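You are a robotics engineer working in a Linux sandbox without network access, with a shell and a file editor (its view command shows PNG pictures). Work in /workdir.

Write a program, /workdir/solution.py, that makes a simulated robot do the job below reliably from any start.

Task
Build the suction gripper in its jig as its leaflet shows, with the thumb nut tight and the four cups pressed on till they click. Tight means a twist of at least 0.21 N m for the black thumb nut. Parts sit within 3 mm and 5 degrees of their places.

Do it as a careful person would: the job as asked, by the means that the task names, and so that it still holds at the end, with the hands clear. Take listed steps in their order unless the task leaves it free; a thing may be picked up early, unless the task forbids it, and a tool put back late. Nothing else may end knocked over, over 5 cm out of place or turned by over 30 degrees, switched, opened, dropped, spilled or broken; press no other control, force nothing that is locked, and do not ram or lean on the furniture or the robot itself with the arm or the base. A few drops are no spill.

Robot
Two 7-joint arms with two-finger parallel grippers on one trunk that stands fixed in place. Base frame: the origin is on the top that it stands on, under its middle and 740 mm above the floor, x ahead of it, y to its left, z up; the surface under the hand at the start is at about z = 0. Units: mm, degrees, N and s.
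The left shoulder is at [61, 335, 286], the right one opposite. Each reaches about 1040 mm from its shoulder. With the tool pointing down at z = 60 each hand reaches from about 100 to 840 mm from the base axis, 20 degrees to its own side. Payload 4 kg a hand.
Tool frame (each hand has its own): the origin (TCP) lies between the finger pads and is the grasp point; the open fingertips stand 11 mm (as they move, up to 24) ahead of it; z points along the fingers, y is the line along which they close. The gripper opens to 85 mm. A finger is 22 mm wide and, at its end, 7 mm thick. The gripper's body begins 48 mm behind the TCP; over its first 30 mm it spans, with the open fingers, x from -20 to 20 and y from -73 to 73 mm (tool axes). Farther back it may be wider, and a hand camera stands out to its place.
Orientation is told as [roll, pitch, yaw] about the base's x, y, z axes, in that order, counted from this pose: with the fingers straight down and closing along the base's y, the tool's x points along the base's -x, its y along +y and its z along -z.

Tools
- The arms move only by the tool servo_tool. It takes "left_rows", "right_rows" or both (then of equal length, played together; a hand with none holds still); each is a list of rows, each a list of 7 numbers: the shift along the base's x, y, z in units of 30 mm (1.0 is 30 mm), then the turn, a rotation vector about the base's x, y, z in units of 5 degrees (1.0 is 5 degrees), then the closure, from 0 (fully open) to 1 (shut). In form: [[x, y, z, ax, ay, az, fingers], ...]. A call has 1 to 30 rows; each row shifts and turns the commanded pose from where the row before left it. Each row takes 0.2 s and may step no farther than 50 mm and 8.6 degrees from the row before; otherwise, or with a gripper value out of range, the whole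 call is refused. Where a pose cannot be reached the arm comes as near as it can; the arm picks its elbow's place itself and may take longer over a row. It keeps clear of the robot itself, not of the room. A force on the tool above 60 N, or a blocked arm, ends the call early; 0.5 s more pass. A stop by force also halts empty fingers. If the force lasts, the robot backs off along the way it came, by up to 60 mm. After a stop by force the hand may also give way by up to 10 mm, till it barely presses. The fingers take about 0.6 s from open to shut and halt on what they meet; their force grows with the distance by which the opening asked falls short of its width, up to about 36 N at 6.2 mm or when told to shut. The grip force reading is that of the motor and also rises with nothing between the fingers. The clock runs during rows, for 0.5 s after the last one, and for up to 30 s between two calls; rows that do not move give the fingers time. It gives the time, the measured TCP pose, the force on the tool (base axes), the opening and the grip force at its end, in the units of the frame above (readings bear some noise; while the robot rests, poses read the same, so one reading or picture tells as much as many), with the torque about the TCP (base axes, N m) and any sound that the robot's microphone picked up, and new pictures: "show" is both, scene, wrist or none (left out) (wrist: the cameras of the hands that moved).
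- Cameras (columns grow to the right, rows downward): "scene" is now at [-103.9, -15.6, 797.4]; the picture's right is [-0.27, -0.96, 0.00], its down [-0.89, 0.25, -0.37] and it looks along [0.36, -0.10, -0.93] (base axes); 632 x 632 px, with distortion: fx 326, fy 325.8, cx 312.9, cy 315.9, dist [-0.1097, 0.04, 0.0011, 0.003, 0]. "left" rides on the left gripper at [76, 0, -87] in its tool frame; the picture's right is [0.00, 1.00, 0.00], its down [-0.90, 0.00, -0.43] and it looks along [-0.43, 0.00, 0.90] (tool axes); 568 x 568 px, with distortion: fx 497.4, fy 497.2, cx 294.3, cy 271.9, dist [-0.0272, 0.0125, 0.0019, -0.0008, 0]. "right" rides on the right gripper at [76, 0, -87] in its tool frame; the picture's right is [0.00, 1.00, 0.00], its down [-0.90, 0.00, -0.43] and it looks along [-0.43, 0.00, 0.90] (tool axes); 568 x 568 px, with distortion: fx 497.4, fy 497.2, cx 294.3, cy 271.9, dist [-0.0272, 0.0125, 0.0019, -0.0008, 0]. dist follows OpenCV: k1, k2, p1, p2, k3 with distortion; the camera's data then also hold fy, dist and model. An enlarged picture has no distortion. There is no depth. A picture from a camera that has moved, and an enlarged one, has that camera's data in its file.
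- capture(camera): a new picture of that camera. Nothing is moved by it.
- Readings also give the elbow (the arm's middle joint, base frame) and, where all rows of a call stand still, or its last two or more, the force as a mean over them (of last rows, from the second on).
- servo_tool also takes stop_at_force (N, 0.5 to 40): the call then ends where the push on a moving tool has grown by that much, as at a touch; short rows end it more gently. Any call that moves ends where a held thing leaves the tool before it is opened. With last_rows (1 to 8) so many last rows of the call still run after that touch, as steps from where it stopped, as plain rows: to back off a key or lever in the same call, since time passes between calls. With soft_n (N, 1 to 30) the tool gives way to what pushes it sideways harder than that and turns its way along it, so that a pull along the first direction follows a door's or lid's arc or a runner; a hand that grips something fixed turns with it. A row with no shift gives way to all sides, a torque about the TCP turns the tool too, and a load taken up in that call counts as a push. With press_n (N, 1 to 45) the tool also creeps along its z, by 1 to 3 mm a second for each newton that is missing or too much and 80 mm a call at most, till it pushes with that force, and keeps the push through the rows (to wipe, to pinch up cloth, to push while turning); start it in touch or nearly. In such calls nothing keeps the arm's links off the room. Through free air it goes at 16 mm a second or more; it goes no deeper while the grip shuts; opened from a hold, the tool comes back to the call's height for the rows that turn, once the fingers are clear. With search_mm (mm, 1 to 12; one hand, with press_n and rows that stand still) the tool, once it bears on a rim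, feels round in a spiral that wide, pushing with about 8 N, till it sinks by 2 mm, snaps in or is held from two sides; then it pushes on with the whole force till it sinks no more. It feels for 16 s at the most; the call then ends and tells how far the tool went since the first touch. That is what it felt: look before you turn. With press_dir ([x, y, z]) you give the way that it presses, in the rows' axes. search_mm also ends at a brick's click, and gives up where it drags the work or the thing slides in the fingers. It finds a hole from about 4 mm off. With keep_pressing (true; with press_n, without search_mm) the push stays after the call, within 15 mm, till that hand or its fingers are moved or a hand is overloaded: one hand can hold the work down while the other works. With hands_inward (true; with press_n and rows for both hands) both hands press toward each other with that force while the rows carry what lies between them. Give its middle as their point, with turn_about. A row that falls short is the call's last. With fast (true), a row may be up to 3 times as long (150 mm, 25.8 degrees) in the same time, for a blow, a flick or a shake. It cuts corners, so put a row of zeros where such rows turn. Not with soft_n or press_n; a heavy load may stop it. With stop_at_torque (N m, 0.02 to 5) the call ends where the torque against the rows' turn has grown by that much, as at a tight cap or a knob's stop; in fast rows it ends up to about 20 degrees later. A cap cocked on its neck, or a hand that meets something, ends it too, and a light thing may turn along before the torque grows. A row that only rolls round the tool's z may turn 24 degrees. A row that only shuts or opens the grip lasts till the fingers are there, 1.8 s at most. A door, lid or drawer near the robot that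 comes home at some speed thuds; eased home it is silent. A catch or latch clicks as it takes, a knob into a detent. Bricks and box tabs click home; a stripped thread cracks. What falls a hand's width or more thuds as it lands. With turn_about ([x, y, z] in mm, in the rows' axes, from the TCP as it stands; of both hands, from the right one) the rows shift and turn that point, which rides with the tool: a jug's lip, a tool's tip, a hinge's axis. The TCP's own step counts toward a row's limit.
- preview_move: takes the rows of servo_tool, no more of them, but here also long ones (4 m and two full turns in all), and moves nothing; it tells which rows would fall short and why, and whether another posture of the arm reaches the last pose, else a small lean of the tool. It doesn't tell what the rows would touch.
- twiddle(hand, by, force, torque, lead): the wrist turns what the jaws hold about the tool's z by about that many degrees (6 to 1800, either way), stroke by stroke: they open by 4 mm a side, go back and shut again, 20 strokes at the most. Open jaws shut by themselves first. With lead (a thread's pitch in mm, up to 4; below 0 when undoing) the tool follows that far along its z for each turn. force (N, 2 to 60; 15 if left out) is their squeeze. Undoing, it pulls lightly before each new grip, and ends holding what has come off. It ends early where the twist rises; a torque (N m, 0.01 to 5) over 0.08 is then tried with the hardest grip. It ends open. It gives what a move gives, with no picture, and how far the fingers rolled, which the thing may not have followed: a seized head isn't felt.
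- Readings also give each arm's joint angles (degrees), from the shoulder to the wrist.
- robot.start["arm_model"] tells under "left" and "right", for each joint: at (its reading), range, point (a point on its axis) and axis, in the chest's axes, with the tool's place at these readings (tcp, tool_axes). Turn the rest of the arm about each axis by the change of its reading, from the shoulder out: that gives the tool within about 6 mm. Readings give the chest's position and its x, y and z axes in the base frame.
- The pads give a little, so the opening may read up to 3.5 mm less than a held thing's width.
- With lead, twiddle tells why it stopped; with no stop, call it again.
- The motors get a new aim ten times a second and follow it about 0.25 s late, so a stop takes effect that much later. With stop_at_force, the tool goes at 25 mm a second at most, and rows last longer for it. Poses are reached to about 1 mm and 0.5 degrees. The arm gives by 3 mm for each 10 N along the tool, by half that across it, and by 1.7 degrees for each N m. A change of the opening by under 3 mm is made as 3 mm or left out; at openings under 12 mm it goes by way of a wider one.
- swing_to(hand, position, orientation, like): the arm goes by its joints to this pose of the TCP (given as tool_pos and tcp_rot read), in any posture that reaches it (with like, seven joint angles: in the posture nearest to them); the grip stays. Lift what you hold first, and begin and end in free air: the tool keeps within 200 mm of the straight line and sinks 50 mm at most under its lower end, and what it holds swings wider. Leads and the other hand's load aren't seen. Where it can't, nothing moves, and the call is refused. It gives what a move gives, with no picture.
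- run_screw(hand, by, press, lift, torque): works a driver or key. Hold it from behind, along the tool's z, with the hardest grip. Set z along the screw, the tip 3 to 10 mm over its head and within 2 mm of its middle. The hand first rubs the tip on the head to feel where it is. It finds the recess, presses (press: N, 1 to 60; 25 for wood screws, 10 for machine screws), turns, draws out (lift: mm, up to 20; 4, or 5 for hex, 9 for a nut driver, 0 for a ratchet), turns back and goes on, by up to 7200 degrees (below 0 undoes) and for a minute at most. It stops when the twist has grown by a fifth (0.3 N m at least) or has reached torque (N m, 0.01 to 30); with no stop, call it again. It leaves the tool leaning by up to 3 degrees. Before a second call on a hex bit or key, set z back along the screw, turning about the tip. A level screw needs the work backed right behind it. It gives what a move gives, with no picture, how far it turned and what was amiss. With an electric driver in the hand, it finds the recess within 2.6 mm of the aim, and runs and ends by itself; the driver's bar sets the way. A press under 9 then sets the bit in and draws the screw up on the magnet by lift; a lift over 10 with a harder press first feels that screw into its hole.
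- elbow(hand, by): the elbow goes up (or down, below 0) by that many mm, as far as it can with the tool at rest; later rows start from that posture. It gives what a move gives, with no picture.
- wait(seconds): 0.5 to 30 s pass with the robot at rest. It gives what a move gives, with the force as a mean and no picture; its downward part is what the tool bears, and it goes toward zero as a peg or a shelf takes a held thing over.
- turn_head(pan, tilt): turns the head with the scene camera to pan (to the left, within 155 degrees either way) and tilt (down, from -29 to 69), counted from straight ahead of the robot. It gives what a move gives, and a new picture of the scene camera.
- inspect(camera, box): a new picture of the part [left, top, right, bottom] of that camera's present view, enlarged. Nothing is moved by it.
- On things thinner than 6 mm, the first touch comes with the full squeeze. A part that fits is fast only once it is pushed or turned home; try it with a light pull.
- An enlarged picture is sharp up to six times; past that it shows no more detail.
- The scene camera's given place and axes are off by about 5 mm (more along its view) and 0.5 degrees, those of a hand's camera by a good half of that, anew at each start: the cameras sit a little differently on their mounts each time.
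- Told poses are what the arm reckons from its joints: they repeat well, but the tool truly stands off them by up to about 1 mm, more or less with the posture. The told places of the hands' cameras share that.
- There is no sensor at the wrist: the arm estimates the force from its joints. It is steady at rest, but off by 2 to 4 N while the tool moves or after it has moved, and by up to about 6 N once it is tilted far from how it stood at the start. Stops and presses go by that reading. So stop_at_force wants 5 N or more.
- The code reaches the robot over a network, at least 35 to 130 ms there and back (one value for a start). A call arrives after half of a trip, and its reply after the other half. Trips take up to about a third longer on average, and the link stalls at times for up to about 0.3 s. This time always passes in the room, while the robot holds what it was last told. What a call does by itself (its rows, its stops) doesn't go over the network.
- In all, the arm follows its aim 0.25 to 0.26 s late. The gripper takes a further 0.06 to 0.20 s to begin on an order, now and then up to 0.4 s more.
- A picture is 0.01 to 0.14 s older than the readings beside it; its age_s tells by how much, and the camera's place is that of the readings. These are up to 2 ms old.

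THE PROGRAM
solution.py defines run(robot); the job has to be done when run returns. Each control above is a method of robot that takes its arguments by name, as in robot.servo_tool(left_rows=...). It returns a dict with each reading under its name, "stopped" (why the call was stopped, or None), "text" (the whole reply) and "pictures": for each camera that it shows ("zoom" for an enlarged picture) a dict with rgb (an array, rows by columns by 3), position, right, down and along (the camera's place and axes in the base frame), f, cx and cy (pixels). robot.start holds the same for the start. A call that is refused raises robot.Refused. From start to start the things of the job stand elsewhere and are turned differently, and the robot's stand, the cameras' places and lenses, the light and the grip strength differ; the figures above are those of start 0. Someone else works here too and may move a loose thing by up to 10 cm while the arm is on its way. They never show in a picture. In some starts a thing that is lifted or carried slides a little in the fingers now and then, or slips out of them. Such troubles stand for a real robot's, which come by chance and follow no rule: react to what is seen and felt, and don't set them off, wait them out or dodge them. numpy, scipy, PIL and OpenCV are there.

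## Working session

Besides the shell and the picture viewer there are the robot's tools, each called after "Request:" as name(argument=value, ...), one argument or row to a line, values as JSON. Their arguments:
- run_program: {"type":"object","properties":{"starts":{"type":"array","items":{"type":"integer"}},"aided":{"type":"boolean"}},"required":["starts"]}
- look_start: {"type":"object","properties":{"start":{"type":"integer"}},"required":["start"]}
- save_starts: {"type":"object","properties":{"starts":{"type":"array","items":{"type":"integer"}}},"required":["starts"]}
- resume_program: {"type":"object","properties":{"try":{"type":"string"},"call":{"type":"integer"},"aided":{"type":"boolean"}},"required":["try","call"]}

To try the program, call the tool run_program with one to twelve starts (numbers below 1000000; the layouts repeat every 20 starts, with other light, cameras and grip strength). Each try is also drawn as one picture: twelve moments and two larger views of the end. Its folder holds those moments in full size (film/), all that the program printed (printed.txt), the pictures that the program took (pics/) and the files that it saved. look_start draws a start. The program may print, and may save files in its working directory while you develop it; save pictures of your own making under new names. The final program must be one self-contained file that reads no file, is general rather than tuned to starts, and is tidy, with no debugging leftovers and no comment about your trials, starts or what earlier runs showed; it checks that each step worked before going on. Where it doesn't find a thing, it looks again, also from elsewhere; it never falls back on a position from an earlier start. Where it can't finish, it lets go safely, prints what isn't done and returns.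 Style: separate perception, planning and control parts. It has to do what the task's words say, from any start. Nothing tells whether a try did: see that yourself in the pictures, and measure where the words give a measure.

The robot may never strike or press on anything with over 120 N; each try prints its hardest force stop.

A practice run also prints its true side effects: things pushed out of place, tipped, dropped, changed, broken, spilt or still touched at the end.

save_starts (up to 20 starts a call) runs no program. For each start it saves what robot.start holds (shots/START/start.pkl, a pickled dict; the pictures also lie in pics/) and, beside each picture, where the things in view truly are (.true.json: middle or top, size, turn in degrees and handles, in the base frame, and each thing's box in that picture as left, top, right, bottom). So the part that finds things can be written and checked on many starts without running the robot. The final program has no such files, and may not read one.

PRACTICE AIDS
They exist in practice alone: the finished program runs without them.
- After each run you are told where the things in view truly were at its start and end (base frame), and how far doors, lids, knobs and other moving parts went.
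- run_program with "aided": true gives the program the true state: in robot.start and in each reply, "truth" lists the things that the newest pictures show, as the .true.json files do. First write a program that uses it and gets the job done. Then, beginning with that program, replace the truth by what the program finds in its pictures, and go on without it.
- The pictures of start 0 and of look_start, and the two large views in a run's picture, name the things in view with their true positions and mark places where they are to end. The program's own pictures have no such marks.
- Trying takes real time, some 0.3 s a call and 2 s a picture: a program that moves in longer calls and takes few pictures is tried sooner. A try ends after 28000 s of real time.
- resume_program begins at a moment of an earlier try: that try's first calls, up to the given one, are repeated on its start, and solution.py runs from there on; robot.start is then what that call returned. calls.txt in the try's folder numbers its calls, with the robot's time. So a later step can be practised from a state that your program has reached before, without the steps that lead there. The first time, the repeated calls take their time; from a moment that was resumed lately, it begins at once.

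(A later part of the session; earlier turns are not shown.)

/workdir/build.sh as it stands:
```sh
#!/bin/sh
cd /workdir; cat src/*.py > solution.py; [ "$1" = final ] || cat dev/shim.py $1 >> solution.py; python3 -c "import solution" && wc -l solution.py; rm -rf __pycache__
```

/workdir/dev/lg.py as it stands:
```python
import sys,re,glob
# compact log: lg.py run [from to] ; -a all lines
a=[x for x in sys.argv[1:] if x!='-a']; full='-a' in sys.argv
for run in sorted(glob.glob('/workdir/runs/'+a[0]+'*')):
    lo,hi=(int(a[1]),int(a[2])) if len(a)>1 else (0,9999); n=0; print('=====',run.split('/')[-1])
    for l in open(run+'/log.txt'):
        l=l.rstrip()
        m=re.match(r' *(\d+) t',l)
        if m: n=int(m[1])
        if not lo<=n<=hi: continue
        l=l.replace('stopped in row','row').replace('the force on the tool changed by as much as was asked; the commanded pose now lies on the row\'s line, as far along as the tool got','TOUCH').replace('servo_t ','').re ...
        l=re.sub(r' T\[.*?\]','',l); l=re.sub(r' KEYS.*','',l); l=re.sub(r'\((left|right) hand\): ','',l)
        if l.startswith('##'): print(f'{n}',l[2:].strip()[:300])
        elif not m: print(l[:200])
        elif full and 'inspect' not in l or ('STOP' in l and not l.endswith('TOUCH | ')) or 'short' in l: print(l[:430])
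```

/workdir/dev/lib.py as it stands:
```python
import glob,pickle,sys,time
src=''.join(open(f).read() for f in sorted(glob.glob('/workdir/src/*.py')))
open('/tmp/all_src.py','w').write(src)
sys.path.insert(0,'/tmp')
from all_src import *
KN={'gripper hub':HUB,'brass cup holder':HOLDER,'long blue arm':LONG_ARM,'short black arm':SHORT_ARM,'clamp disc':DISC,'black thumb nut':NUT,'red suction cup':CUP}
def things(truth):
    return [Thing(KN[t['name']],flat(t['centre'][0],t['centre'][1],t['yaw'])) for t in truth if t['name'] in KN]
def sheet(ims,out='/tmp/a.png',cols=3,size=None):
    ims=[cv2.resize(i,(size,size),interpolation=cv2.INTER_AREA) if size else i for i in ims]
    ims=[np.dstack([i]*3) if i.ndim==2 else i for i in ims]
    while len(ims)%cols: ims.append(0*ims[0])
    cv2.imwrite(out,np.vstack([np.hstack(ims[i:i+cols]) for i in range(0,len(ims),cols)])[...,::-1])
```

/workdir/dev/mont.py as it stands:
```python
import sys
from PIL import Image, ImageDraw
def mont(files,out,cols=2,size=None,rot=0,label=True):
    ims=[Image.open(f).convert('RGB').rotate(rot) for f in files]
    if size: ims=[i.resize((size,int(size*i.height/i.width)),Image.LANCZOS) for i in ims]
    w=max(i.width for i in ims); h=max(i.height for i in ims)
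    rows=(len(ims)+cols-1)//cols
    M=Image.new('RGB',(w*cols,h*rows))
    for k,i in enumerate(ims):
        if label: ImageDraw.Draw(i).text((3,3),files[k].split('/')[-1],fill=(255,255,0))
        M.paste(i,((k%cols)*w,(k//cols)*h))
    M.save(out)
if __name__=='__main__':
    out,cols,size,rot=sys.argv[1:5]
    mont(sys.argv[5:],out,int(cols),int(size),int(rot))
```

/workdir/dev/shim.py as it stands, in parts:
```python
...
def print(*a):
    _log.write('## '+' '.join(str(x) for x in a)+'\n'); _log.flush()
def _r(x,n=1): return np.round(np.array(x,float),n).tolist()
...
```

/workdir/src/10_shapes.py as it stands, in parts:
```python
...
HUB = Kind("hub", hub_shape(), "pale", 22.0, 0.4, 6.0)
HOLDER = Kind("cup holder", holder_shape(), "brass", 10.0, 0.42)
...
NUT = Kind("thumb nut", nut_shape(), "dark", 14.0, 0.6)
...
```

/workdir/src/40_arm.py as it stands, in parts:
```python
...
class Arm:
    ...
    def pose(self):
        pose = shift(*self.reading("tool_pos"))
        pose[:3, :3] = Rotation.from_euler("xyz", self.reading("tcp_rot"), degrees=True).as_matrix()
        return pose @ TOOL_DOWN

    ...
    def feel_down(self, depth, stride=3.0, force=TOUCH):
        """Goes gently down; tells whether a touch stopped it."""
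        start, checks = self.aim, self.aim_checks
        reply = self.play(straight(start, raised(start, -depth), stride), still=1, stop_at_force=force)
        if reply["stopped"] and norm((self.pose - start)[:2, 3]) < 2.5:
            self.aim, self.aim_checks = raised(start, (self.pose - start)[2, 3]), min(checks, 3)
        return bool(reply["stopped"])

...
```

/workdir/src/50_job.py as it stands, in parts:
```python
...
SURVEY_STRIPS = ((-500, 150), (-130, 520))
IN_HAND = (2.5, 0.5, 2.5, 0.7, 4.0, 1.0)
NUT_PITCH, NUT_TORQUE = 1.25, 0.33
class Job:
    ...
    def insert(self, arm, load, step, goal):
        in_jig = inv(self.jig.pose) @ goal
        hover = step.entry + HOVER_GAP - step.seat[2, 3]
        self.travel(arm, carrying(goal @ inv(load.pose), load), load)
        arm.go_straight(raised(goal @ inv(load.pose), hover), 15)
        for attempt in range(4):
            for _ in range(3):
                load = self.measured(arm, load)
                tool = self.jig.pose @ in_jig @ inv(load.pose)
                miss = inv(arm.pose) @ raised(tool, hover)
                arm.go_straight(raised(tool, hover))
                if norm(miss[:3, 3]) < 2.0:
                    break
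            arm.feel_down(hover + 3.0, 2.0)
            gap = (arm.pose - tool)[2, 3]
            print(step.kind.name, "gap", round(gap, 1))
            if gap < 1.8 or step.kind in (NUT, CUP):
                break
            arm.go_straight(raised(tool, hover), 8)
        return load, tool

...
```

```bash
cd /workdir && python3 dev/lg.py 011
```

```text
===== 011_start0
26 fit hub d[-0.2,-0.4,-0.3] r[0.0,1.6,0.1] s0.74
26 fit jig d[0.25,0.59,0.43] r[0.0,0.0,-0.0] s0.79
28 hub gap 0.9
31 fit hub d[0.06,0.06,-1.63] r[-0.2,-0.3,-0.1] s0.76
43 fit cup holder d[-0.05,0.18,-0.17] r[0.1,0.3,0.0] s0.79
43 fit jig d[-0.04,-0.22,0.05] r[0.0,0.0,0.1] s0.49
45 cup holder gap 5.6
47 fit cup holder d[-0.28,-0.3,0.18] r[-0.1,-0.0,-0.0] s0.79
47 fit jig d[-0.1,0.15,0.05] r[0.0,0.0,-0.0] s0.49
49 cup holder gap 4.9
51 fit cup holder d[-0.16,-0.37,0.07] r[-0.1,0.1,-0.0] s0.80
51 fit jig d[0.27,0.07,0.05] r[0.0,0.0,-0.0] s0.52
53 cup holder gap 4.6
55 fit cup holder d[0.24,-0.03,0.17] r[0.0,0.0,-0.0] s0.80
55 fit jig d[0.06,-0.02,0.03] r[0.0,0.0,0.0] s0.51
57 cup holder gap 4.8
61 fit cup holder d[-0.31,-0.28,-0.37] r[0.5,-0.7,-0.0] s0.15
73 fit cup holder d[-0.39,-0.04,0.09] r[0.0,0.3,-0.0] s0.78
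73 fit jig d[-0.43,-0.16,-0.03] r[0.0,0.0,-0.0] s0.53
75 cup holder gap 4.5
77 fit cup holder d[-0.12,-0.09,0.21] r[0.0,0.1,-0.0] s0.79
77 fit jig d[0.16,0.13,0.01] r[0.0,0.0,-0.0] s0.54
79 cup holder gap 4.8
81 fit cup holder d[0.07,0.02,-0.16] r[0.1,0.1,-0.0] s0.77
81 fit jig d[-0.21,-0.13,0.0] r[0.0,0.0,0.0] s0.55
83 cup holder gap 4.7
85 fit cup holder d[0.14,0.01,0.11] r[0.0,-0.0,-0.0] s0.77
85 fit jig d[0.04,-0.17,-0.01] r[0.0,0.0,0.0] s0.56
87 cup holder gap 5.7
91 fit cup holder d[0.65,-0.59,-1.44] r[-0.4,1.1,-0.0] s0.30
103 fit cup holder d[-0.53,-0.13,-0.17] r[0.1,0.1,-0.0] s0.75
103 fit jig d[-0.03,0.36,0.06] r[0.0,0.0,0.0] s0.40
105 cup holder gap -0.3
108 fit cup holder d[-0.04,-0.08,-1.23] r[0.0,0.1,0.0] s0.87
120 fit cup holder d[0.11,-0.04,-0.42] r[0.1,0.3,-0.0] s0.79
120 fit jig d[0.43,-0.38,0.05] r[0.0,0.0,0.0] s0.35
122 cup holder gap 5.4
124 fit cup holder d[-0.32,-0.33,-0.21] r[-0.0,0.1,-0.0] s0.80
124 fit jig d[-0.43,0.27,0.07] r[0.0,0.0,-0.0] s0.35
126 cup holder gap 4.9
128 fit cup holder d[0.41,0.32,0.3] r[0.0,-0.2,0.0] s0.81
128 fit jig d[0.23,-0.18,0.03] r[0.0,0.0,-0.0] s0.36
130 cup holder gap -1.2
133 fit cup holder d[-0.17,0.17,-0.73] r[0.1,0.1,0.0] s0.87
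145 fit long blue arm d[0.58,-0.23,-0.94] r[-0.1,0.4,0.0] s0.80
145 fit jig d[0.11,-0.09,-0.05] r[0.0,0.0,-0.0] s0.30
147 long blue arm gap 5.7
149 fit long blue arm d[-0.07,-0.1,-0.17] r[-0.0,0.1,-0.1] s0.82
149 fit jig d[-0.11,0.15,-0.03] r[0.0,0.0,-0.0] s0.30
151 long blue arm gap 5.9
153 fit long blue arm d[0.31,-0.12,-0.07] r[-0.0,0.0,0.1] s0.81
153 fit jig d[0.2,-0.16,-0.03] r[0.0,0.0,-0.0] s0.29
155 long blue arm gap 5.9
157 fit long blue arm d[-0.38,0.05,-0.08] r[-0.0,-0.0,0.0] s0.83
157 fit jig d[-0.06,0.2,-0.03] r[0.0,0.0,0.0] s0.29
159 long blue arm gap 6.2
163 fit long blue arm d[0.78,0.42,1.82] r[0.6,0.1,0.6] s0.63
175 fit short black arm d[0.65,0.12,-1.84] r[0.0,0.4,-0.1] s0.88
175 fit jig d[-0.36,0.18,0.03] r[0.0,0.0,-0.0] s0.13
177 short black arm gap 6.1
179 fit short black arm d[0.12,-0.05,0.1] r[0.0,0.5,-0.1] s0.86
179 fit jig d[0.34,-0.15,0.03] r[0.0,0.0,0.0] s0.14
181 short black arm gap 6.0
183 fit short black arm d[-0.11,0.22,-0.14] r[0.1,0.0,0.1] s0.85
183 fit jig d[-0.19,-0.19,0.03] r[0.0,0.0,0.0] s0.13
185 short black arm gap 6.0
187 fit short black arm d[0.16,-0.24,0.01] r[-0.0,0.0,-0.1] s0.86
187 fit jig d[0.12,0.08,0.03] r[0.0,0.0,0.0] s0.14
189 short black arm gap 5.7
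193 fit short black arm d[-1.15,-0.47,4.39] r[0.1,1.4,-0.4] s0.86
205 fit clamp disc d[0.35,-0.06,-0.7] r[0.1,1.0,-0.0] s0.73
205 fit jig d[-0.16,0.25,-0.08] r[0.0,0.0,-0.0] s0.31
207 clamp disc gap 5.3
209 fit clamp disc d[0.06,0.01,-0.19] r[0.1,0.2,-0.0] s0.73
209 fit jig d[-0.04,-0.14,-0.11] r[0.0,0.0,-0.0] s0.31
211 clamp disc gap 5.6
213 fit clamp disc d[-0.06,-0.0,-0.46] r[0.1,-0.0,-0.0] s0.73
213 fit jig d[-0.08,0.03,-0.03] r[0.0,0.0,-0.0] s0.31
215 clamp disc gap 6.2
217 fit clamp disc d[-0.21,0.14,0.77] r[0.0,-2.4,-0.0] s0.71
217 fit jig d[-0.12,0.0,-0.05] r[0.0,0.0,0.0] s0.30
219 clamp disc gap 5.7
223 fit clamp disc d[0.05,0.3,2.59] r[0.3,0.9,-0.0] s0.89
249 fit thumb nut d[-1.21,-0.21,0.8] r[-0.0,2.7,0.0] s0.70
249 fit jig d[0.16,0.12,-0.06] r[0.0,0.0,0.0] s0.32
251 fit thumb nut d[0.03,0.14,0.82] r[0.1,-0.2,-0.0] s0.71
251 fit jig d[-0.15,-0.4,-0.07] r[0.0,0.0,0.0] s0.34
253 thumb nut gap 13.0
254 t416 twiddle l {'by': 1800,'lead': 1.25,'torque': 0.33} p[325.4,-101.1,101.3] r[1.6,-2.2,99.8] F[-0.3,-0.5,-0.1] w0.0 j-17,12 STOP=the grip shut on nothing | fingers rolled: 380.0 / strokes: 3 / stopped: the grip shut on nothing
257 fit thumb nut d[0.01,-0.62,-0.73] r[0.1,0.2,-0.0] s0.46
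269 fit suction cup d[-1.0,0.05,0.47] r[0.0,0.1,0.0] s0.11
269 fit jig d[0.17,0.34,0.03] r[0.0,0.0,-0.0] s0.06
271 suction cup gap 4.8
272 pressed [ 2.93036971 -0.74361685  3.41884828]
274 the left arm fell short of its aim
293 the left arm fell short of its aim
295 Traceback (most recent call last):
  File "solution.py",line 1302,in run
    self.assemble(step)
    ~~~~~~~~~~~~~^^^^^^
  File "solution.py",line 1280,in assemble
    load,tool = self.insert(arm,load,step,plan.goal)
                 ~~~~~~~~~~~^^^^^^^^^^^^^^^^^^^^^^^^^^^^
  File "solution.py",line 1238,in insert
    arm.go_straight(raised(goal @ inv(load.pose),hover),15)
    ~~~~~~~~~~~~~~~^^^^^^^^^^^^^^^^^^^^^^^^^^^^^^^^^^^^^^^^^^
  File "solution.py",line 1023,in go_straight
    self.follow(straight(self.aim,goal,stride))
    ~~~~~~~~~~~^^^^^^^^^^^^^^^^^^^^^^^^^^^^^^^^^^
  File "solution.py",line 1016,in follow
    raise Trouble(f"the {self.hand} arm fell short of its aim")
<run_path>.Trouble: the left arm fell short of its aim

During handling of the above exception,another exception occurred:

Traceback (most recent call last):
  File "solution.py",line 1355,in run
    try: _run0(robot)
         ~~~~~^^^^^^^
  File "solution.py",line 1313,in run
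    Job(robot).run()
    ~~~~~~~~~~~~~~^^
  File "solution.py",line 1307,in run
    self.arm.go_straight(raised(self.arm.aim,max(125 - self.arm.pose[2,3],1)))
    ~~~~~~~~~~~~~~~~~~~~^^^^^^^^^^^^^^^^^^^^^^^^^^^^^^^^^^^^^^^^^^^^^^^^^^^^^^^^^
  File "solution.py",line 1023,in go_straight
    self.follow(straight(self.aim,goal,stride))
    ~~~~~~~~~~~^^^^^^^^^^^^^^^^^^^^^^^^^^^^^^^^^^
  File "solution.py",line 1016,in follow
    raise Trouble(f"the {self.hand} arm fell short of its aim")
<run_path>.Trouble: the left arm fell short of its aim

295 cpu 21
```

```bash
cd /workdir && python3 dev/lg.py 011 42 58 -a | grep -v fit; python3 dev/lg.py 011 104 105 -a | grep -v fit;  python3 dev/lg.py 011 121 130 -a | grep -v fit; python3 dev/lg.py 011 264 274 -a | grep -v fit; cd dev; python3 fits.py 011 47j 61r 249 269r
```

```text
===== 011_start0
 42 t78 n7 d[-0.0,0.0,-63.5] l  p[320.4,-33.8,58.6] r[0.0,0.2,120.0] F[-1.1,0.7,-0.8] w19.5 j-10,-3
 44 t80 n3 d[0.0,-0.2,-0.0] l  p[320.4,-33.9,58.7] r[0.0,0.2,120.0] F[-0.9,0.8,-0.8] w19.5 j-10,-3
 45 t82 n10 d[0.0,0.0,-17.0] l sf p[319.5,-33.5,50.7] r[0.0,0.1,120.0] F[-0.7,1.2,0.4] w19.5 j-10,-4 STOP=row 7 TOUCH | 
45 cup holder gap 5.6
 46 t83 n4 d[-0.0,0.0,8.4] l  p[320.4,-34.2,59.8] r[0.0,0.2,120.0] F[-1.5,-0.2,-1.8] w19.5 j-10,-3
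 48 t84 n3 d[-0.3,-0.1,0.1] l  p[319.5,-34.1,59.6] r[0.0,0.2,120.0] F[0.3,0.5,-0.1] w19.5 j-10,-3
 49 t86 n10 d[0.0,0.0,-17.0] l sf p[319.4,-33.5,50.2] r[0.0,0.1,120.0] F[-0.4,-0.7,-0.6] w19.5 j-10,-4 STOP=row 8 TOUCH | 
49 cup holder gap 4.9
 50 t88 n4 d[0.1,0.0,9.1] l  p[319.3,-34.4,60.1] r[0.0,0.2,120.0] F[0.1,-1.4,0.3] w19.5 j-10,-3
 52 t89 n3 d[0.2,-0.2,-0.1] l  p[319.3,-34.3,59.7] r[-0.3,-0.3,120.0] F[0.1,0.6,-0.2] w19.5 j-10,-4
 53 t91 n10 d[0.0,0.0,-17.0] l sf p[319.4,-33.8,50.1] r[-0.3,-0.3,120.0] F[-0.9,0.8,0.2] w19.5 j-9,-4 STOP=row 7 TOUCH | 
53 cup holder gap 4.6
 54 t92 n4 d[0.1,0.0,9.4] l  p[319.4,-34.9,60.1] r[-0.3,-0.3,120.0] F[-1.0,0.7,-0.6] w19.5 j-10,-4
 56 t94 n3 d[0.1,0.3,0.0] l  p[320.1,-34.0,60.3] r[0.2,-0.5,119.9] F[0.3,-0.6,0.0] w19.5 j-10,-3
 57 t96 n10 d[0.0,0.0,-17.0] l sf p[319.6,-33.7,50.5] r[0.1,-0.6,120.0] F[-1.6,0.0,0.0] w19.5 j-10,-3 STOP=row 8 TOUCH | 
57 cup holder gap 4.8
 58 t97 n4 d[-0.1,-0.0,9.2] l  p[320.1,-34.4,60.4] r[0.1,-0.5,120.0] F[0.5,1.1,-0.3] w19.5 j-10,-3
===== 011_start0
104 t154 n3 d[0.4,-0.1,-0.1] l  p[269.7,-99.5,60.1] r[-0.1,0.2,150.2] F[-0.5,0.7,0.3] w19.5 j-4,-38
105 t156 n10 d[0.0,0.0,-17.0] l sf p[270.1,-99.5,45.4] r[0.1,-0.2,150.2] F[-1.4,2.5,4.2] w19.5 j-4,-37
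105 cup holder gap -0.3
===== 011_start0
121 t177 n3 d[0.4,-0.4,-0.3] l  p[369.9,-99.3,59.1] r[0.3,-0.2,150.3] F[0.6,-0.2,0.1] w19.8 j-4,-27
122 t179 n10 d[0.0,0.0,-17.0] l sf p[369.5,-99.7,51.0] r[0.3,-0.2,150.3] F[-1.2,0.4,-0.4] w19.8 j-4,-27 STOP=row 8 TOUCH | 
122 cup holder gap 5.4
123 t180 n4 d[0.0,-0.1,8.6] l  p[369.5,-99.9,59.5] r[0.3,-0.2,150.3] F[-1.3,1.5,0.6] w19.8 j-4,-27
125 t182 n3 d[-0.2,-0.1,-0.1] l  p[369.4,-99.8,59.4] r[0.3,-0.2,150.3] F[-1.3,1.7,0.3] w19.8 j-4,-27
126 t184 n10 d[0.0,0.0,-17.0] l sf p[369.2,-99.3,50.3] r[0.3,-0.2,150.3] F[-1.0,0.7,-0.8] w19.8 j-4,-27 STOP=row 8 TOUCH | 
126 cup holder gap 4.9
127 t185 n4 d[0.1,-0.0,9.1] l  p[369.1,-99.5,59.7] r[-0.2,-0.4,149.8] F[-0.2,1.4,-0.5] w19.8 j-4,-27
129 t187 n3 d[0.1,0.2,0.3] l  p[369.2,-99.5,59.8] r[-0.2,-0.4,149.8] F[-0.2,1.4,-0.4] w19.8 j-4,-27
130 t189 n10 d[0.0,0.0,-17.0] l sf p[369.1,-99.1,44.6] r[0.0,-0.2,150.2] F[-2.9,0.7,2.7] w19.8 j-4,-28
130 cup holder gap -1.2
===== 011_start0
264 t428 n9 d[0.0,0.0,-28.0] l sf p[208.6,-75.6,26.4] r[0.1,0.1,165.1] F[-1.4,1.0,1.0] w49.9 j-1,-56
265 t429 n3 d[0.0,0.0,0.0] l  p[208.6,-75.7,26.6] r[0.1,0.1,165.1] F[-1.0,0.4,0.8] w20.8 j-1,-56
266 t432 n8 d[0.0,0.0,88.2] l  p[208.1,-75.9,114.4] r[0.1,0.1,165.1] F[0.1,0.4,0.5] w20.8 j-1,-56
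267 t434 n12 d[111.3,41.6,0.0] l  p[319.4,-33.8,114.2] r[0.3,0.0,90.5] F[-0.7,1.1,0.3] w20.8 j-22,21
268 t436 n4 d[0.0,-0.1,-25.6] l  p[319.3,-33.9,89.0] r[0.3,0.0,90.5] F[-0.5,0.4,-0.3] w20.8 j-20,20
270 t437 n3 d[0.3,-0.7,0.5] l  p[319.6,-34.0,89.7] r[0.0,0.0,90.2] F[-0.3,1.2,0.1] w20.8 j-20,20
271 t440 n11 d[0.0,0.0,-19.0] l sf p[320.0,-33.8,78.3] r[0.0,0.0,90.2] F[-0.8,1.1,1.0] w20.8 j-20,19 STOP=row 9 TOUCH | 
271 suction cup gap 4.8
272 t442 n12 d[0.0,0.0,0.0] l {'press_n': 28,'press_dir': [0.0,0.0,-1.0]} p[322.7,-35.7,76.9] r[-0.4,0.4,90.3] F[0.4,4.7,27.0] w20.8 j-20,19
272 pressed [ 2.93036971 -0.74361685  3.41884828]
273 t445 n3 d[0.0,0.0,0.0] l  p[323.0,-35.9,77.5] r[-0.4,0.4,90.3] F[-0.9,1.5,0.0] w41.9 j-20,19
274 t446 n5 d[-2.9,0.7,71.6] l  p[316.3,-33.5,135.4] r[0.4,-0.4,90.2] F[-0.8,0.6,-0.2] w41.9 j-23,21
274 the left arm fell short of its aim
```

View /tmp/a.png

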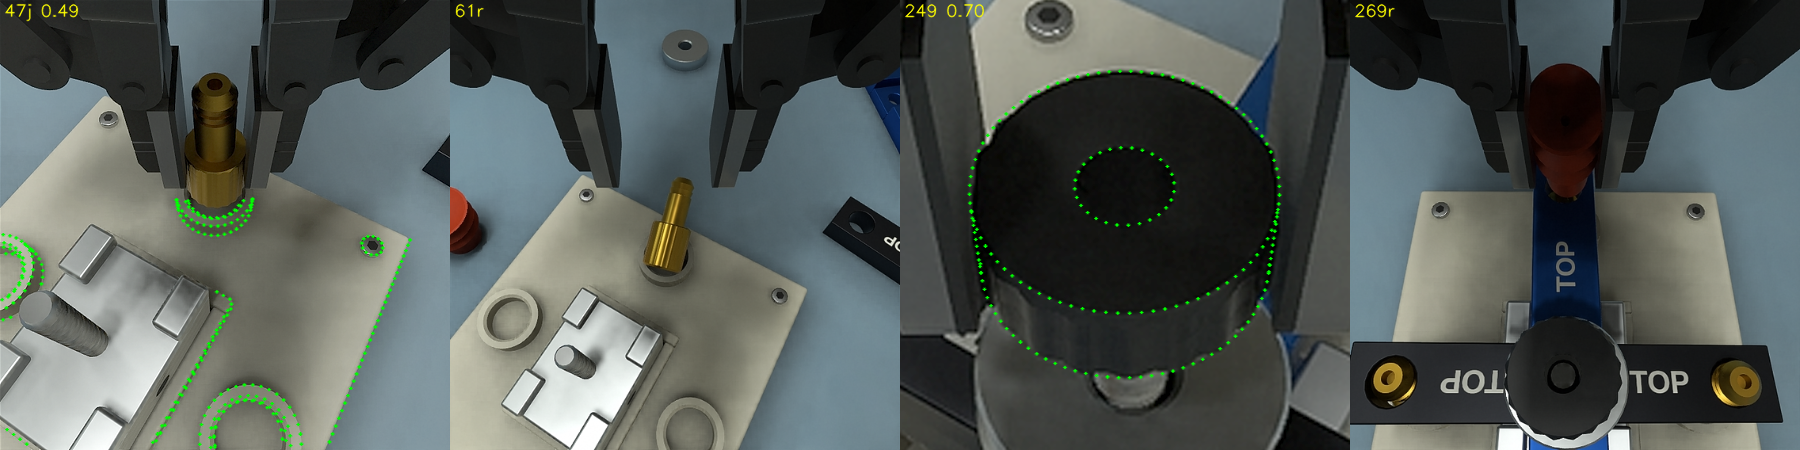

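```bash
cd /workdir && cat > dev/x2.py <<'E'


def _run0(robot):
    st=robot.start
    def call(rows,**k):
        r=robot.servo_tool(left_rows=[[x/30,y/30,z/30,0,0,0,1] for x,y,z in rows],**k); return r
    P=lambda r:np.array(r['left_tool_pos'])
    r=call([(0,0,0)]); H=np.array([319.8,-33.6,58.7])
    def home(off):
        nonlocal r
        r=call([(0,0,(H[2]-P(r)[2])/3)]*3+[(0,0,0)])
        for _ in range(2):
            d=H+off-P(r); r=call([tuple(d),(0,0,0),(0,0,0)])
    for off in [(0,0,0),(.8,0,0),(-.8,0,0),(0,.8,0),(0,-.8,0),(1.3,1.0,0)]:
        for m in ('sf20','press','search'):
            home(np.array(off)); p0=P(r); t0=r['time_s']
            if m=='sf20': r=call([(0,0,-1.5)]*13,stop_at_force=20)
            else:
                r=call([(0,0,-2)]*9,stop_at_force=7); g=P(r)[2]
                if m=='press': r=call([(0,0,0)]*8,press_n=18,press_dir=[0,0,-1])
                else: r=call([(0,0,0)]*8,press_n=15,press_dir=[0,0,-1],search_mm=2)
            ex=[l for l in r['text'].split('\n') if not l.startswith(('left','right','chest','head','time'))]
            print(m,_r(p0-H),'->',_r(P(r)-H+[0,0,13.3]),'' if m=='sf20' else f'touch {g-45.4:.1f}',r['left_contact_force'],round(r['time_s']-t0),str(ex)[:200] if m=='search' else bool(r['stopped']))
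E
./build.sh dev/x2.py
```

```text
1381 solution.py
```

Request:
resume_program(
  try="011_start0",
  call=44,
)

```text
start 0: the program ran to its end; ended at 294 s after 85 calls; force stops 0; side effects: grip holder0 is still touched; picture: runs/012_start0/film.png
truly, at the start (base frame, mm): gripper hub middle [468.0, -164.0, 31.0], turned -107.0 degrees; brass cup holder middle [256.0, 26.0, 23.0], turned -175.0 degrees; brass cup holder middle [354.0, -268.0, 23.0], turned -106.0 degrees; brass cup holder middle [489.0, -51.0, 23.0], turned -120.0 degrees; brass cup holder middle [288.0, -235.0, 23.0], turned 142.0 degrees; long blue arm middle [395.0, 146.0, 7.0], turned -51.0 degrees; short black arm middle [452.0, 29.0, 7.0], turned 169.0 degrees; clamp disc middle [248.0, 118.0, 5.0], turned -147.0 degrees; black thumb nut middle [236.0, -346.0, 7.0], turned 35.0 degrees; red suction cup middle [209.0, -77.0, 15.0], turned -112.0 degrees; red suction cup middle [436.0, -251.0, 15.0], turned 61.0 degrees; red suction cup middle [372.0, -410.0, 15.0], turned 11.0 degrees; red suction cup middle [184.0, -181.0, 15.0], turned 141.0 degrees; gripper leaflet middle [634.0, -100.0, 133.0], turned -90.0 degrees; black top cover middle [405.0, -470.0, 9.0], turned -180.0 degrees; green light insert middle [305.0, -490.0, 16.0], turned -180.0 degrees
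truly, at the end (base frame, mm): gripper hub middle [320.0, -100.0, 41.0], turned -90.0 degrees; brass cup holder middle [354.0, -268.0, 23.0], turned -106.0 degrees; brass cup holder middle [489.0, -51.0, 23.0], turned -120.0 degrees; brass cup holder middle [288.0, -235.0, 23.0], turned 142.0 degrees; long blue arm middle [395.0, 146.0, 7.0], turned -51.0 degrees; short black arm middle [452.0, 29.0, 7.0], turned 169.0 degrees; clamp disc middle [248.0, 118.0, 5.0], turned -147.0 degrees; black thumb nut middle [236.0, -346.0, 7.0], turned 35.0 degrees; red suction cup middle [209.0, -77.0, 15.0], turned -112.0 degrees; red suction cup middle [436.0, -251.0, 15.0], turned 61.0 degrees; red suction cup middle [372.0, -410.0, 15.0], turned 11.0 degrees; red suction cup middle [184.0, -181.0, 15.0], turned 141.0 degrees; gripper leaflet middle [634.0, -100.0, 133.0], turned -90.0 degrees; orange lens middle [395.0, -570.0, 26.0], turned -180.0 degrees; black terminal base middle [285.0, -580.0, 21.0], turned -180.0 degrees; green light insert middle [305.0, -490.0, 16.0], turned -180.0 degrees
```

```bash
cd /workdir && cat runs/012*/log.txt
```

```text
## sf20 [0.4, 0.3, 0.5] -> [-0.1, 0.6, -0.9]  [-2.9, 3.1, 12.4] 3 False
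## press [0.5, -0.3, 0.4] -> [-0.1, 0.3, -0.9] touch -0.7 [-3.6, 4.5, 17.2] 5 False
## search [0.0, 0.1, -0.7] -> [0.1, 0.4, -1.0] touch -0.9 [-4.3, 0.6, 8.8] 20 ['the left tool went since the first touch: [0.3, 0.1, 0.0]']
## sf20 [0.6, 0.0, 0.0] -> [0.0, 0.3, -1.0]  [-3.6, 4.8, 13.4] 3 False
## press [1.6, 0.1, 0.3] -> [0.0, 0.5, -1.1] touch 6.0 [-5.0, 5.3, 18.6] 4 False
## search [0.4, 0.1, -0.4] -> [0.3, 0.4, -1.0] touch -0.9 [-5.2, 3.6, 8.1] 20 ['the left tool went since the first touch: [0.3, 0.0, 0.0]']
## sf20 [-0.8, -0.2, -0.5] -> [-1.0, 0.4, -1.0]  [-2.2, 2.7, 12.3] 3 False
## press [-0.5, 0.7, 0.2] -> [-0.5, 0.2, -1.1] touch -1.0 [-2.2, 3.4, 17.6] 5 False
## search [-1.1, 0.8, 0.4] -> [-0.7, 0.3, -1.4] touch -1.3 [-0.8, 3.7, 9.2] 20 ['the left tool went since the first touch: [0.2, -0.4, 0.0]']
## sf20 [-0.5, 1.3, 0.3] -> [-0.6, 0.7, -1.4]  [-1.1, 3.2, 10.7] 3 False
## press [0.4, 0.9, 0.0] -> [-0.1, 0.5, -1.1] touch -1.0 [-2.9, 4.6, 17.6] 5 False
## search [0.3, 0.9, -0.5] -> [0.4, 0.7, -1.2] touch -0.9 [-3.8, 3.5, 9.2] 20 ['the left tool went since the first touch: [0.7, -0.1, 0.0]']
## sf20 [-0.1, -1.5, -0.2] -> [-0.2, 0.0, -1.0]  [-2.4, 6.0, 13.5] 3 False
## press [0.4, -0.6, 0.0] -> [-0.1, 0.0, -1.8] touch 5.2 [-3.8, 6.6, 17.9] 4 False
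## search [0.2, -1.5, 0.0] -> [-0.7, 0.7, -1.5] touch 4.7 [-0.5, 0.1, 0.1] 5 ['the left tool went since the first touch: [-0.8, 1.1, -6.1]', 'stopped in row 8 (left hand): it sank and bears again, or is held from two sides; the commanded pose is now the measured one']
## sf20 [1.5, 0.7, 0.0] -> [0.1, 0.9, -1.7]  [-3.8, 1.0, 10.0] 3 False
## press [1.1, 0.7, -0.2] -> [0.2, 0.5, -1.5] touch -1.4 [-5.8, 3.3, 17.3] 5 False
## search [1.5, 1.1, 0.0] -> [0.2, 0.8, -1.6] touch -1.5 [-4.6, 2.7, 9.4] 20 ['the left tool went since the first touch: [0.1, 0.0, 0.0]']
## cpu 0
```

```bash
cd /workdir && python3 - <<'E'
s=open('src/50_job.py').read()
s=s.replace('''            gap = (arm.pose - tool)[2, 3]
            print(step''','''            gap = (arm.pose - tool)[2, 3]
            if gap > 1.8 and step.kind in (HUB, HOLDER):
                arm.feel_down(gap + 3.0, 1.5, 20.0)
                gap = (arm.pose - tool)[2, 3]
            print(step''')
s=s.replace("IN_HAND = (2.5, 0.5, 2.5, 0.7, 4.0, 1.0)","IN_HAND = (1.0, 0.4, 0.3, 0.1, 0.1, 0.5)")
open('src/50_job.py','w').write(s)
E
cat > dev/x3.py <<'E'


_ins0=Job.insert
def _ins(self,arm,load,step,goal):
    r=_ins0(self,arm,load,step,goal)
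    if step.kind is NUT:
        print('JIG',self.jig.pose.round(3).tolist(),'corr',arm.correction.round(5).tolist()); raise RuntimeError('stop')
    return r
Job.insert=_ins
E
./build.sh dev/x3.py
```

```text
1370 solution.py
```

Request:
run_program(
  starts=[0],
)

```text
start 0: the program ran to its end; ended at 286 s after 185 calls; force stops 0; side effects: grip thumb nut is still touched; picture: runs/013_start0/film.png
truly, at the start (base frame, mm): gripper hub middle [468.0, -164.0, 31.0], turned -107.0 degrees; brass cup holder middle [256.0, 26.0, 23.0], turned -175.0 degrees; brass cup holder middle [354.0, -268.0, 23.0], turned -106.0 degrees; brass cup holder middle [489.0, -51.0, 23.0], turned -120.0 degrees; brass cup holder middle [288.0, -235.0, 23.0], turned 142.0 degrees; long blue arm middle [395.0, 146.0, 7.0], turned -51.0 degrees; short black arm middle [452.0, 29.0, 7.0], turned 169.0 degrees; clamp disc middle [248.0, 118.0, 5.0], turned -147.0 degrees; black thumb nut middle [236.0, -346.0, 7.0], turned 35.0 degrees; red suction cup middle [209.0, -77.0, 15.0], turned -112.0 degrees; red suction cup middle [436.0, -251.0, 15.0], turned 61.0 degrees; red suction cup middle [372.0, -410.0, 15.0], turned 11.0 degrees; red suction cup middle [184.0, -181.0, 15.0], turned 141.0 degrees; gripper leaflet middle [634.0, -100.0, 133.0], turned -90.0 degrees; black top cover middle [405.0, -470.0, 9.0], turned -180.0 degrees; green light insert middle [305.0, -490.0, 16.0], turned -180.0 degrees
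truly, at the end (base frame, mm): gripper hub middle [320.0, -100.0, 41.0], turned -90.0 degrees; brass cup holder middle [320.0, -34.0, 33.0], turned -175.0 degrees; brass cup holder middle [270.0, -100.0, 33.0], turned -76.0 degrees; brass cup holder middle [370.0, -100.0, 33.0], turned -90.0 degrees; brass cup holder middle [320.0, -166.0, 33.0], turned 157.0 degrees; long blue arm middle [321.0, -100.0, 39.0], turned -90.0 degrees; short black arm middle [321.0, -100.0, 39.0], turned -180.0 degrees; clamp disc middle [321.0, -101.0, 51.0], turned -163.0 degrees; black thumb nut middle [320.0, -100.0, 69.0], turned 50.0 degrees; red suction cup middle [209.0, -77.0, 15.0], turned -112.0 degrees; red suction cup middle [436.0, -251.0, 15.0], turned 61.0 degrees; red suction cup middle [372.0, -410.0, 15.0], turned 11.0 degrees; red suction cup middle [184.0, -181.0, 15.0], turned 141.0 degrees; gripper leaflet middle [634.0, -100.0, 133.0], turned -90.0 degrees; orange lens middle [395.0, -570.0, 26.0], turned -180.0 degrees; black terminal base middle [285.0, -580.0, 21.0], turned -180.0 degrees
, tool = self.insert(arm, load, step, plan.goal)
                 ~~~~~~~~~~~^^^^^^^^^^^^^^^^^^^^^^^^^^^^
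  File "solution.py", line 1368, in _ins
    print('JIG',self.jig.pose.round(3).tolist(),'corr',arm.correction.round(5).tolist()); raise RuntimeError('stop')
                                                                                          ^^^^^^^^^^^^^^^^^^^^^^^^^^
RuntimeError: stop
```

```bash
cd /workdir && python3 dev/lg.py 013 | grep -v "fit jig" | grep "^[0-9]"; grep JIG runs/013*/log.txt; grep -v "^##" runs/013*/log.txt | grep servo | tail -4 | cut -c1-170
```

```text
26 fit hub d[-0.26,-0.14,-0.02] r[0.0,0.0,-0.0] s0.75
28 hub gap -0.3
31 fit hub d[0.24,0.28,-1.45] r[-0.3,-0.3,-0.1] s0.76
43 fit cup holder d[-0.23,0.14,-0.05] r[-0.0,0.0,-0.0] s0.78
45 cup holder gap -0.3
48 fit cup holder d[0.17,-0.12,-0.29] r[-0.4,-0.1,-0.0] s0.79
60 fit cup holder d[-0.53,0.0,-0.07] r[0.0,0.0,-0.0] s0.80
63 cup holder gap -0.5
66 fit cup holder d[0.15,-0.11,-0.36] r[-0.0,0.2,-0.0] s0.78
78 fit cup holder d[-0.73,0.28,-0.09] r[0.0,0.0,-0.0] s0.76
80 cup holder gap -0.7
83 fit cup holder d[-0.39,0.09,-1.01] r[0.1,0.2,0.0] s0.86
95 fit cup holder d[-0.78,0.18,-0.09] r[0.0,0.0,0.0] s0.80
98 cup holder gap 5.4
100 fit cup holder d[0.08,-0.15,0.0] r[0.0,0.0,-0.0] s0.79
103 cup holder gap -0.6
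106 fit cup holder d[-0.3,0.11,-0.87] r[0.1,0.5,0.0] s0.86
118 fit long blue arm d[-0.6,-0.21,-0.11] r[-0.0,-0.0,0.1] s0.81
120 long blue arm gap -0.8
123 fit long blue arm d[0.65,-1.14,0.78] r[-0.7,0.1,0.3] s0.88
135 fit short black arm d[-0.21,-0.16,-0.1] r[-0.0,-0.0,-0.1] s0.82
137 short black arm gap -1.0
140 fit short black arm d[1.01,-0.82,-0.38] r[0.0,0.1,-0.1] s0.91
152 fit clamp disc d[-0.81,0.01,-0.09] r[0.0,-0.0,-0.0] s0.68
154 clamp disc gap -1.0
157 fit clamp disc d[1.15,-0.75,-0.82] r[-0.0,0.8,0.0] s0.89
183 fit thumb nut d[-0.03,0.09,0.03] r[0.0,0.0,0.0] s0.58
185 thumb nut gap 6.7
185 JIG [[-0.002,-1.0,0.0,319.458],[1.0,-0.002,0.0,-99.567],[0.0,0.0,1.0,0.609],[0.0,0.0,0.0,1.0]] corr [[1.0,0.00061,-0.00158,-0.25123],[-0.00062,0.99997,-0.00707,0.72352],[0.00158,0.00707,0.99997,2.30219],[0.0,0.0,0.0,1.0]]
185 Traceback (most recent call last):
185 cpu 22
## JIG [[-0.002, -1.0, 0.0, 319.458], [1.0, -0.002, 0.0, -99.567], [0.0, 0.0, 1.0, 0.609], [0.0, 0.0, 0.0, 1.0]] corr [[1.0, 0.00061, -0.00158, -0.25123], [-0.00062, 0.99997, -0.00707, 0.72352], [0.00158, 0.00707, 0.99997, 2.30219], [0.0, 0.0, 0.0, 1.0]]
    print('JIG',self.jig.pose.round(3).tolist(),'corr',arm.correction.round(5).tolist()); raise RuntimeError('stop')
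181 t280 servo_t n8 d[119.2, 200.8, -0.1] l  p[319.6, -98.7, 115.3] r[0.1, 0.1, 120.1] F[-0.5, -0.5, -1.1] w27.5 j-13,-7
182 t282 servo_t n3 d[-0.0, -0.1, -10.3] l  p[319.7, -98.9, 104.7] r[0.1, 0.1, 120.0] F[-1.0, -0.3, -0.3] w27.5 j-13,-7
184 t283 servo_t n3 d[0.0, -0.2, -0.0] l  p[319.7, -98.9, 104.7] r[0.1, 0.1, 120.0] F[-1.0, -0.2, -0.1] w27.5 j-13,-7
185 t286 servo_t n14 d[0.0, 0.0, -25.0] l {'stop_at_force': 7.0} p[320.1, -99.7, 89.6] r[0.3, 0.1, 120.1] F[-0.2, 0.5, 0.9] w27.5 j-12,-7 T[0.02, 0.26, -0.04] STOP=stoppe
```

```bash
cd /workdir && cat > dev/x4.py <<'E'


def _run0(robot):
    def show(n,r):
        ex=[l for l in r['text'].split('\n') if not l.startswith(('left','right','chest','head','time'))]
        print(n,r['time_s'],r['left_tool_pos'],r['left_tcp_rot'],r['left_contact_force'],r['left_torque'],r['left_grip_width'],str(ex)[:400]); return r
    show('start',robot.start)
    for by in (360,1800,1800,360):
        r=show('tw',robot.twiddle(hand='left',by=by,lead=1.25,torque=.33))
        robot.inspect(camera='left',box=[150,250,450,550])
E
./build.sh dev/x4.py
```

```text
1371 solution.py
```

Request:
resume_program(
  try="013_start0",
  call=185,
)

```text
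start 0: the program ran to its end; ended at 472 s after 8 calls; force stops 0; side effects: none; picture: runs/014_start0/film.png
truly, at the start (base frame, mm): gripper hub middle [468.0, -164.0, 31.0], turned -107.0 degrees; brass cup holder middle [256.0, 26.0, 23.0], turned -175.0 degrees; brass cup holder middle [354.0, -268.0, 23.0], turned -106.0 degrees; brass cup holder middle [489.0, -51.0, 23.0], turned -120.0 degrees; brass cup holder middle [288.0, -235.0, 23.0], turned 142.0 degrees; long blue arm middle [395.0, 146.0, 7.0], turned -51.0 degrees; short black arm middle [452.0, 29.0, 7.0], turned 169.0 degrees; clamp disc middle [248.0, 118.0, 5.0], turned -147.0 degrees; black thumb nut middle [236.0, -346.0, 7.0], turned 35.0 degrees; red suction cup middle [209.0, -77.0, 15.0], turned -112.0 degrees; red suction cup middle [436.0, -251.0, 15.0], turned 61.0 degrees; red suction cup middle [372.0, -410.0, 15.0], turned 11.0 degrees; red suction cup middle [184.0, -181.0, 15.0], turned 141.0 degrees; gripper leaflet middle [634.0, -100.0, 133.0], turned -90.0 degrees; black top cover middle [405.0, -470.0, 9.0], turned -180.0 degrees; green light insert middle [305.0, -490.0, 16.0], turned -180.0 degrees
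truly, at the end (base frame, mm): gripper hub middle [320.0, -100.0, 41.0], turned -89.0 degrees; brass cup holder middle [320.0, -34.0, 33.0], turned -174.0 degrees; brass cup holder middle [270.0, -100.0, 33.0], turned -76.0 degrees; brass cup holder middle [370.0, -100.0, 33.0], turned -90.0 degrees; brass cup holder middle [320.0, -166.0, 33.0], turned 157.0 degrees; long blue arm middle [320.0, -100.0, 39.0], turned -89.0 degrees; short black arm middle [320.0, -100.0, 39.0], turned -179.0 degrees; clamp disc middle [320.0, -100.0, 50.0], turned -161.0 degrees; black thumb nut middle [320.0, -100.0, 62.0], turned 18.0 degrees; red suction cup middle [209.0, -77.0, 15.0], turned -112.0 degrees; red suction cup middle [436.0, -251.0, 15.0], turned 61.0 degrees; red suction cup middle [372.0, -410.0, 15.0], turned 11.0 degrees; red suction cup middle [184.0, -181.0, 15.0], turned 141.0 degrees; gripper leaflet middle [634.0, -100.0, 133.0], turned -90.0 degrees; orange lens middle [395.0, -570.0, 26.0], turned -180.0 degrees; black terminal base middle [285.0, -580.0, 21.0], turned -180.0 degrees
```

```bash
cd /workdir && cat runs/014*/log.txt; python3 dev/mont.py /tmp/a.png 4 350 180 $(ls runs/014*/pics/*zoom.png | tail -4)
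```

```text
## start 285.7 [320.0, -99.8, 89.7] [0.3, 0.1, 120.1] [-0.2, 0.5, 0.9] [0.02, 0.26, -0.04] 27.5 ["stopped in row 11 (left hand): the force on the tool changed by as much as was asked; the commanded pose now lies on the row's line, as far along as the tool got"]
## tw 308.3 [319.5, -99.4, 89.0] [-0.1, -0.2, -60.1] [0.2, 0.4, -1.1] [0.04, 0.33, -0.25] 41.3 ['fingers rolled: 360.0', 'strokes: 3']
## tw 380.5 [319.5, -98.9, 86.8] [-0.1, -0.1, -80.2] [-0.7, 1.1, -0.5] [-0.26, 0.03, -0.12] 41.3 ['fingers rolled: 920.0', 'strokes: 6']
## tw 460.3 [319.4, -99.5, 84.8] [0.8, 0.3, -22.5] [-1.8, -0.1, -1.0] [-0.15, -0.22, -0.32] 41.3 ['fingers rolled: 862.0', 'strokes: 7', 'stopped: the twist at the wrist rose to the torque asked for']
## tw 471.9 [319.8, -99.7, 84.8] [0.7, 0.2, -28.0] [-1.2, 0.8, 0.2] [-0.26, -0.17, -0.19] 41.3 ['fingers rolled: 2.0', 'strokes: 2', 'stopped: the twist at the wrist rose to the torque asked for']
## cpu 0
```

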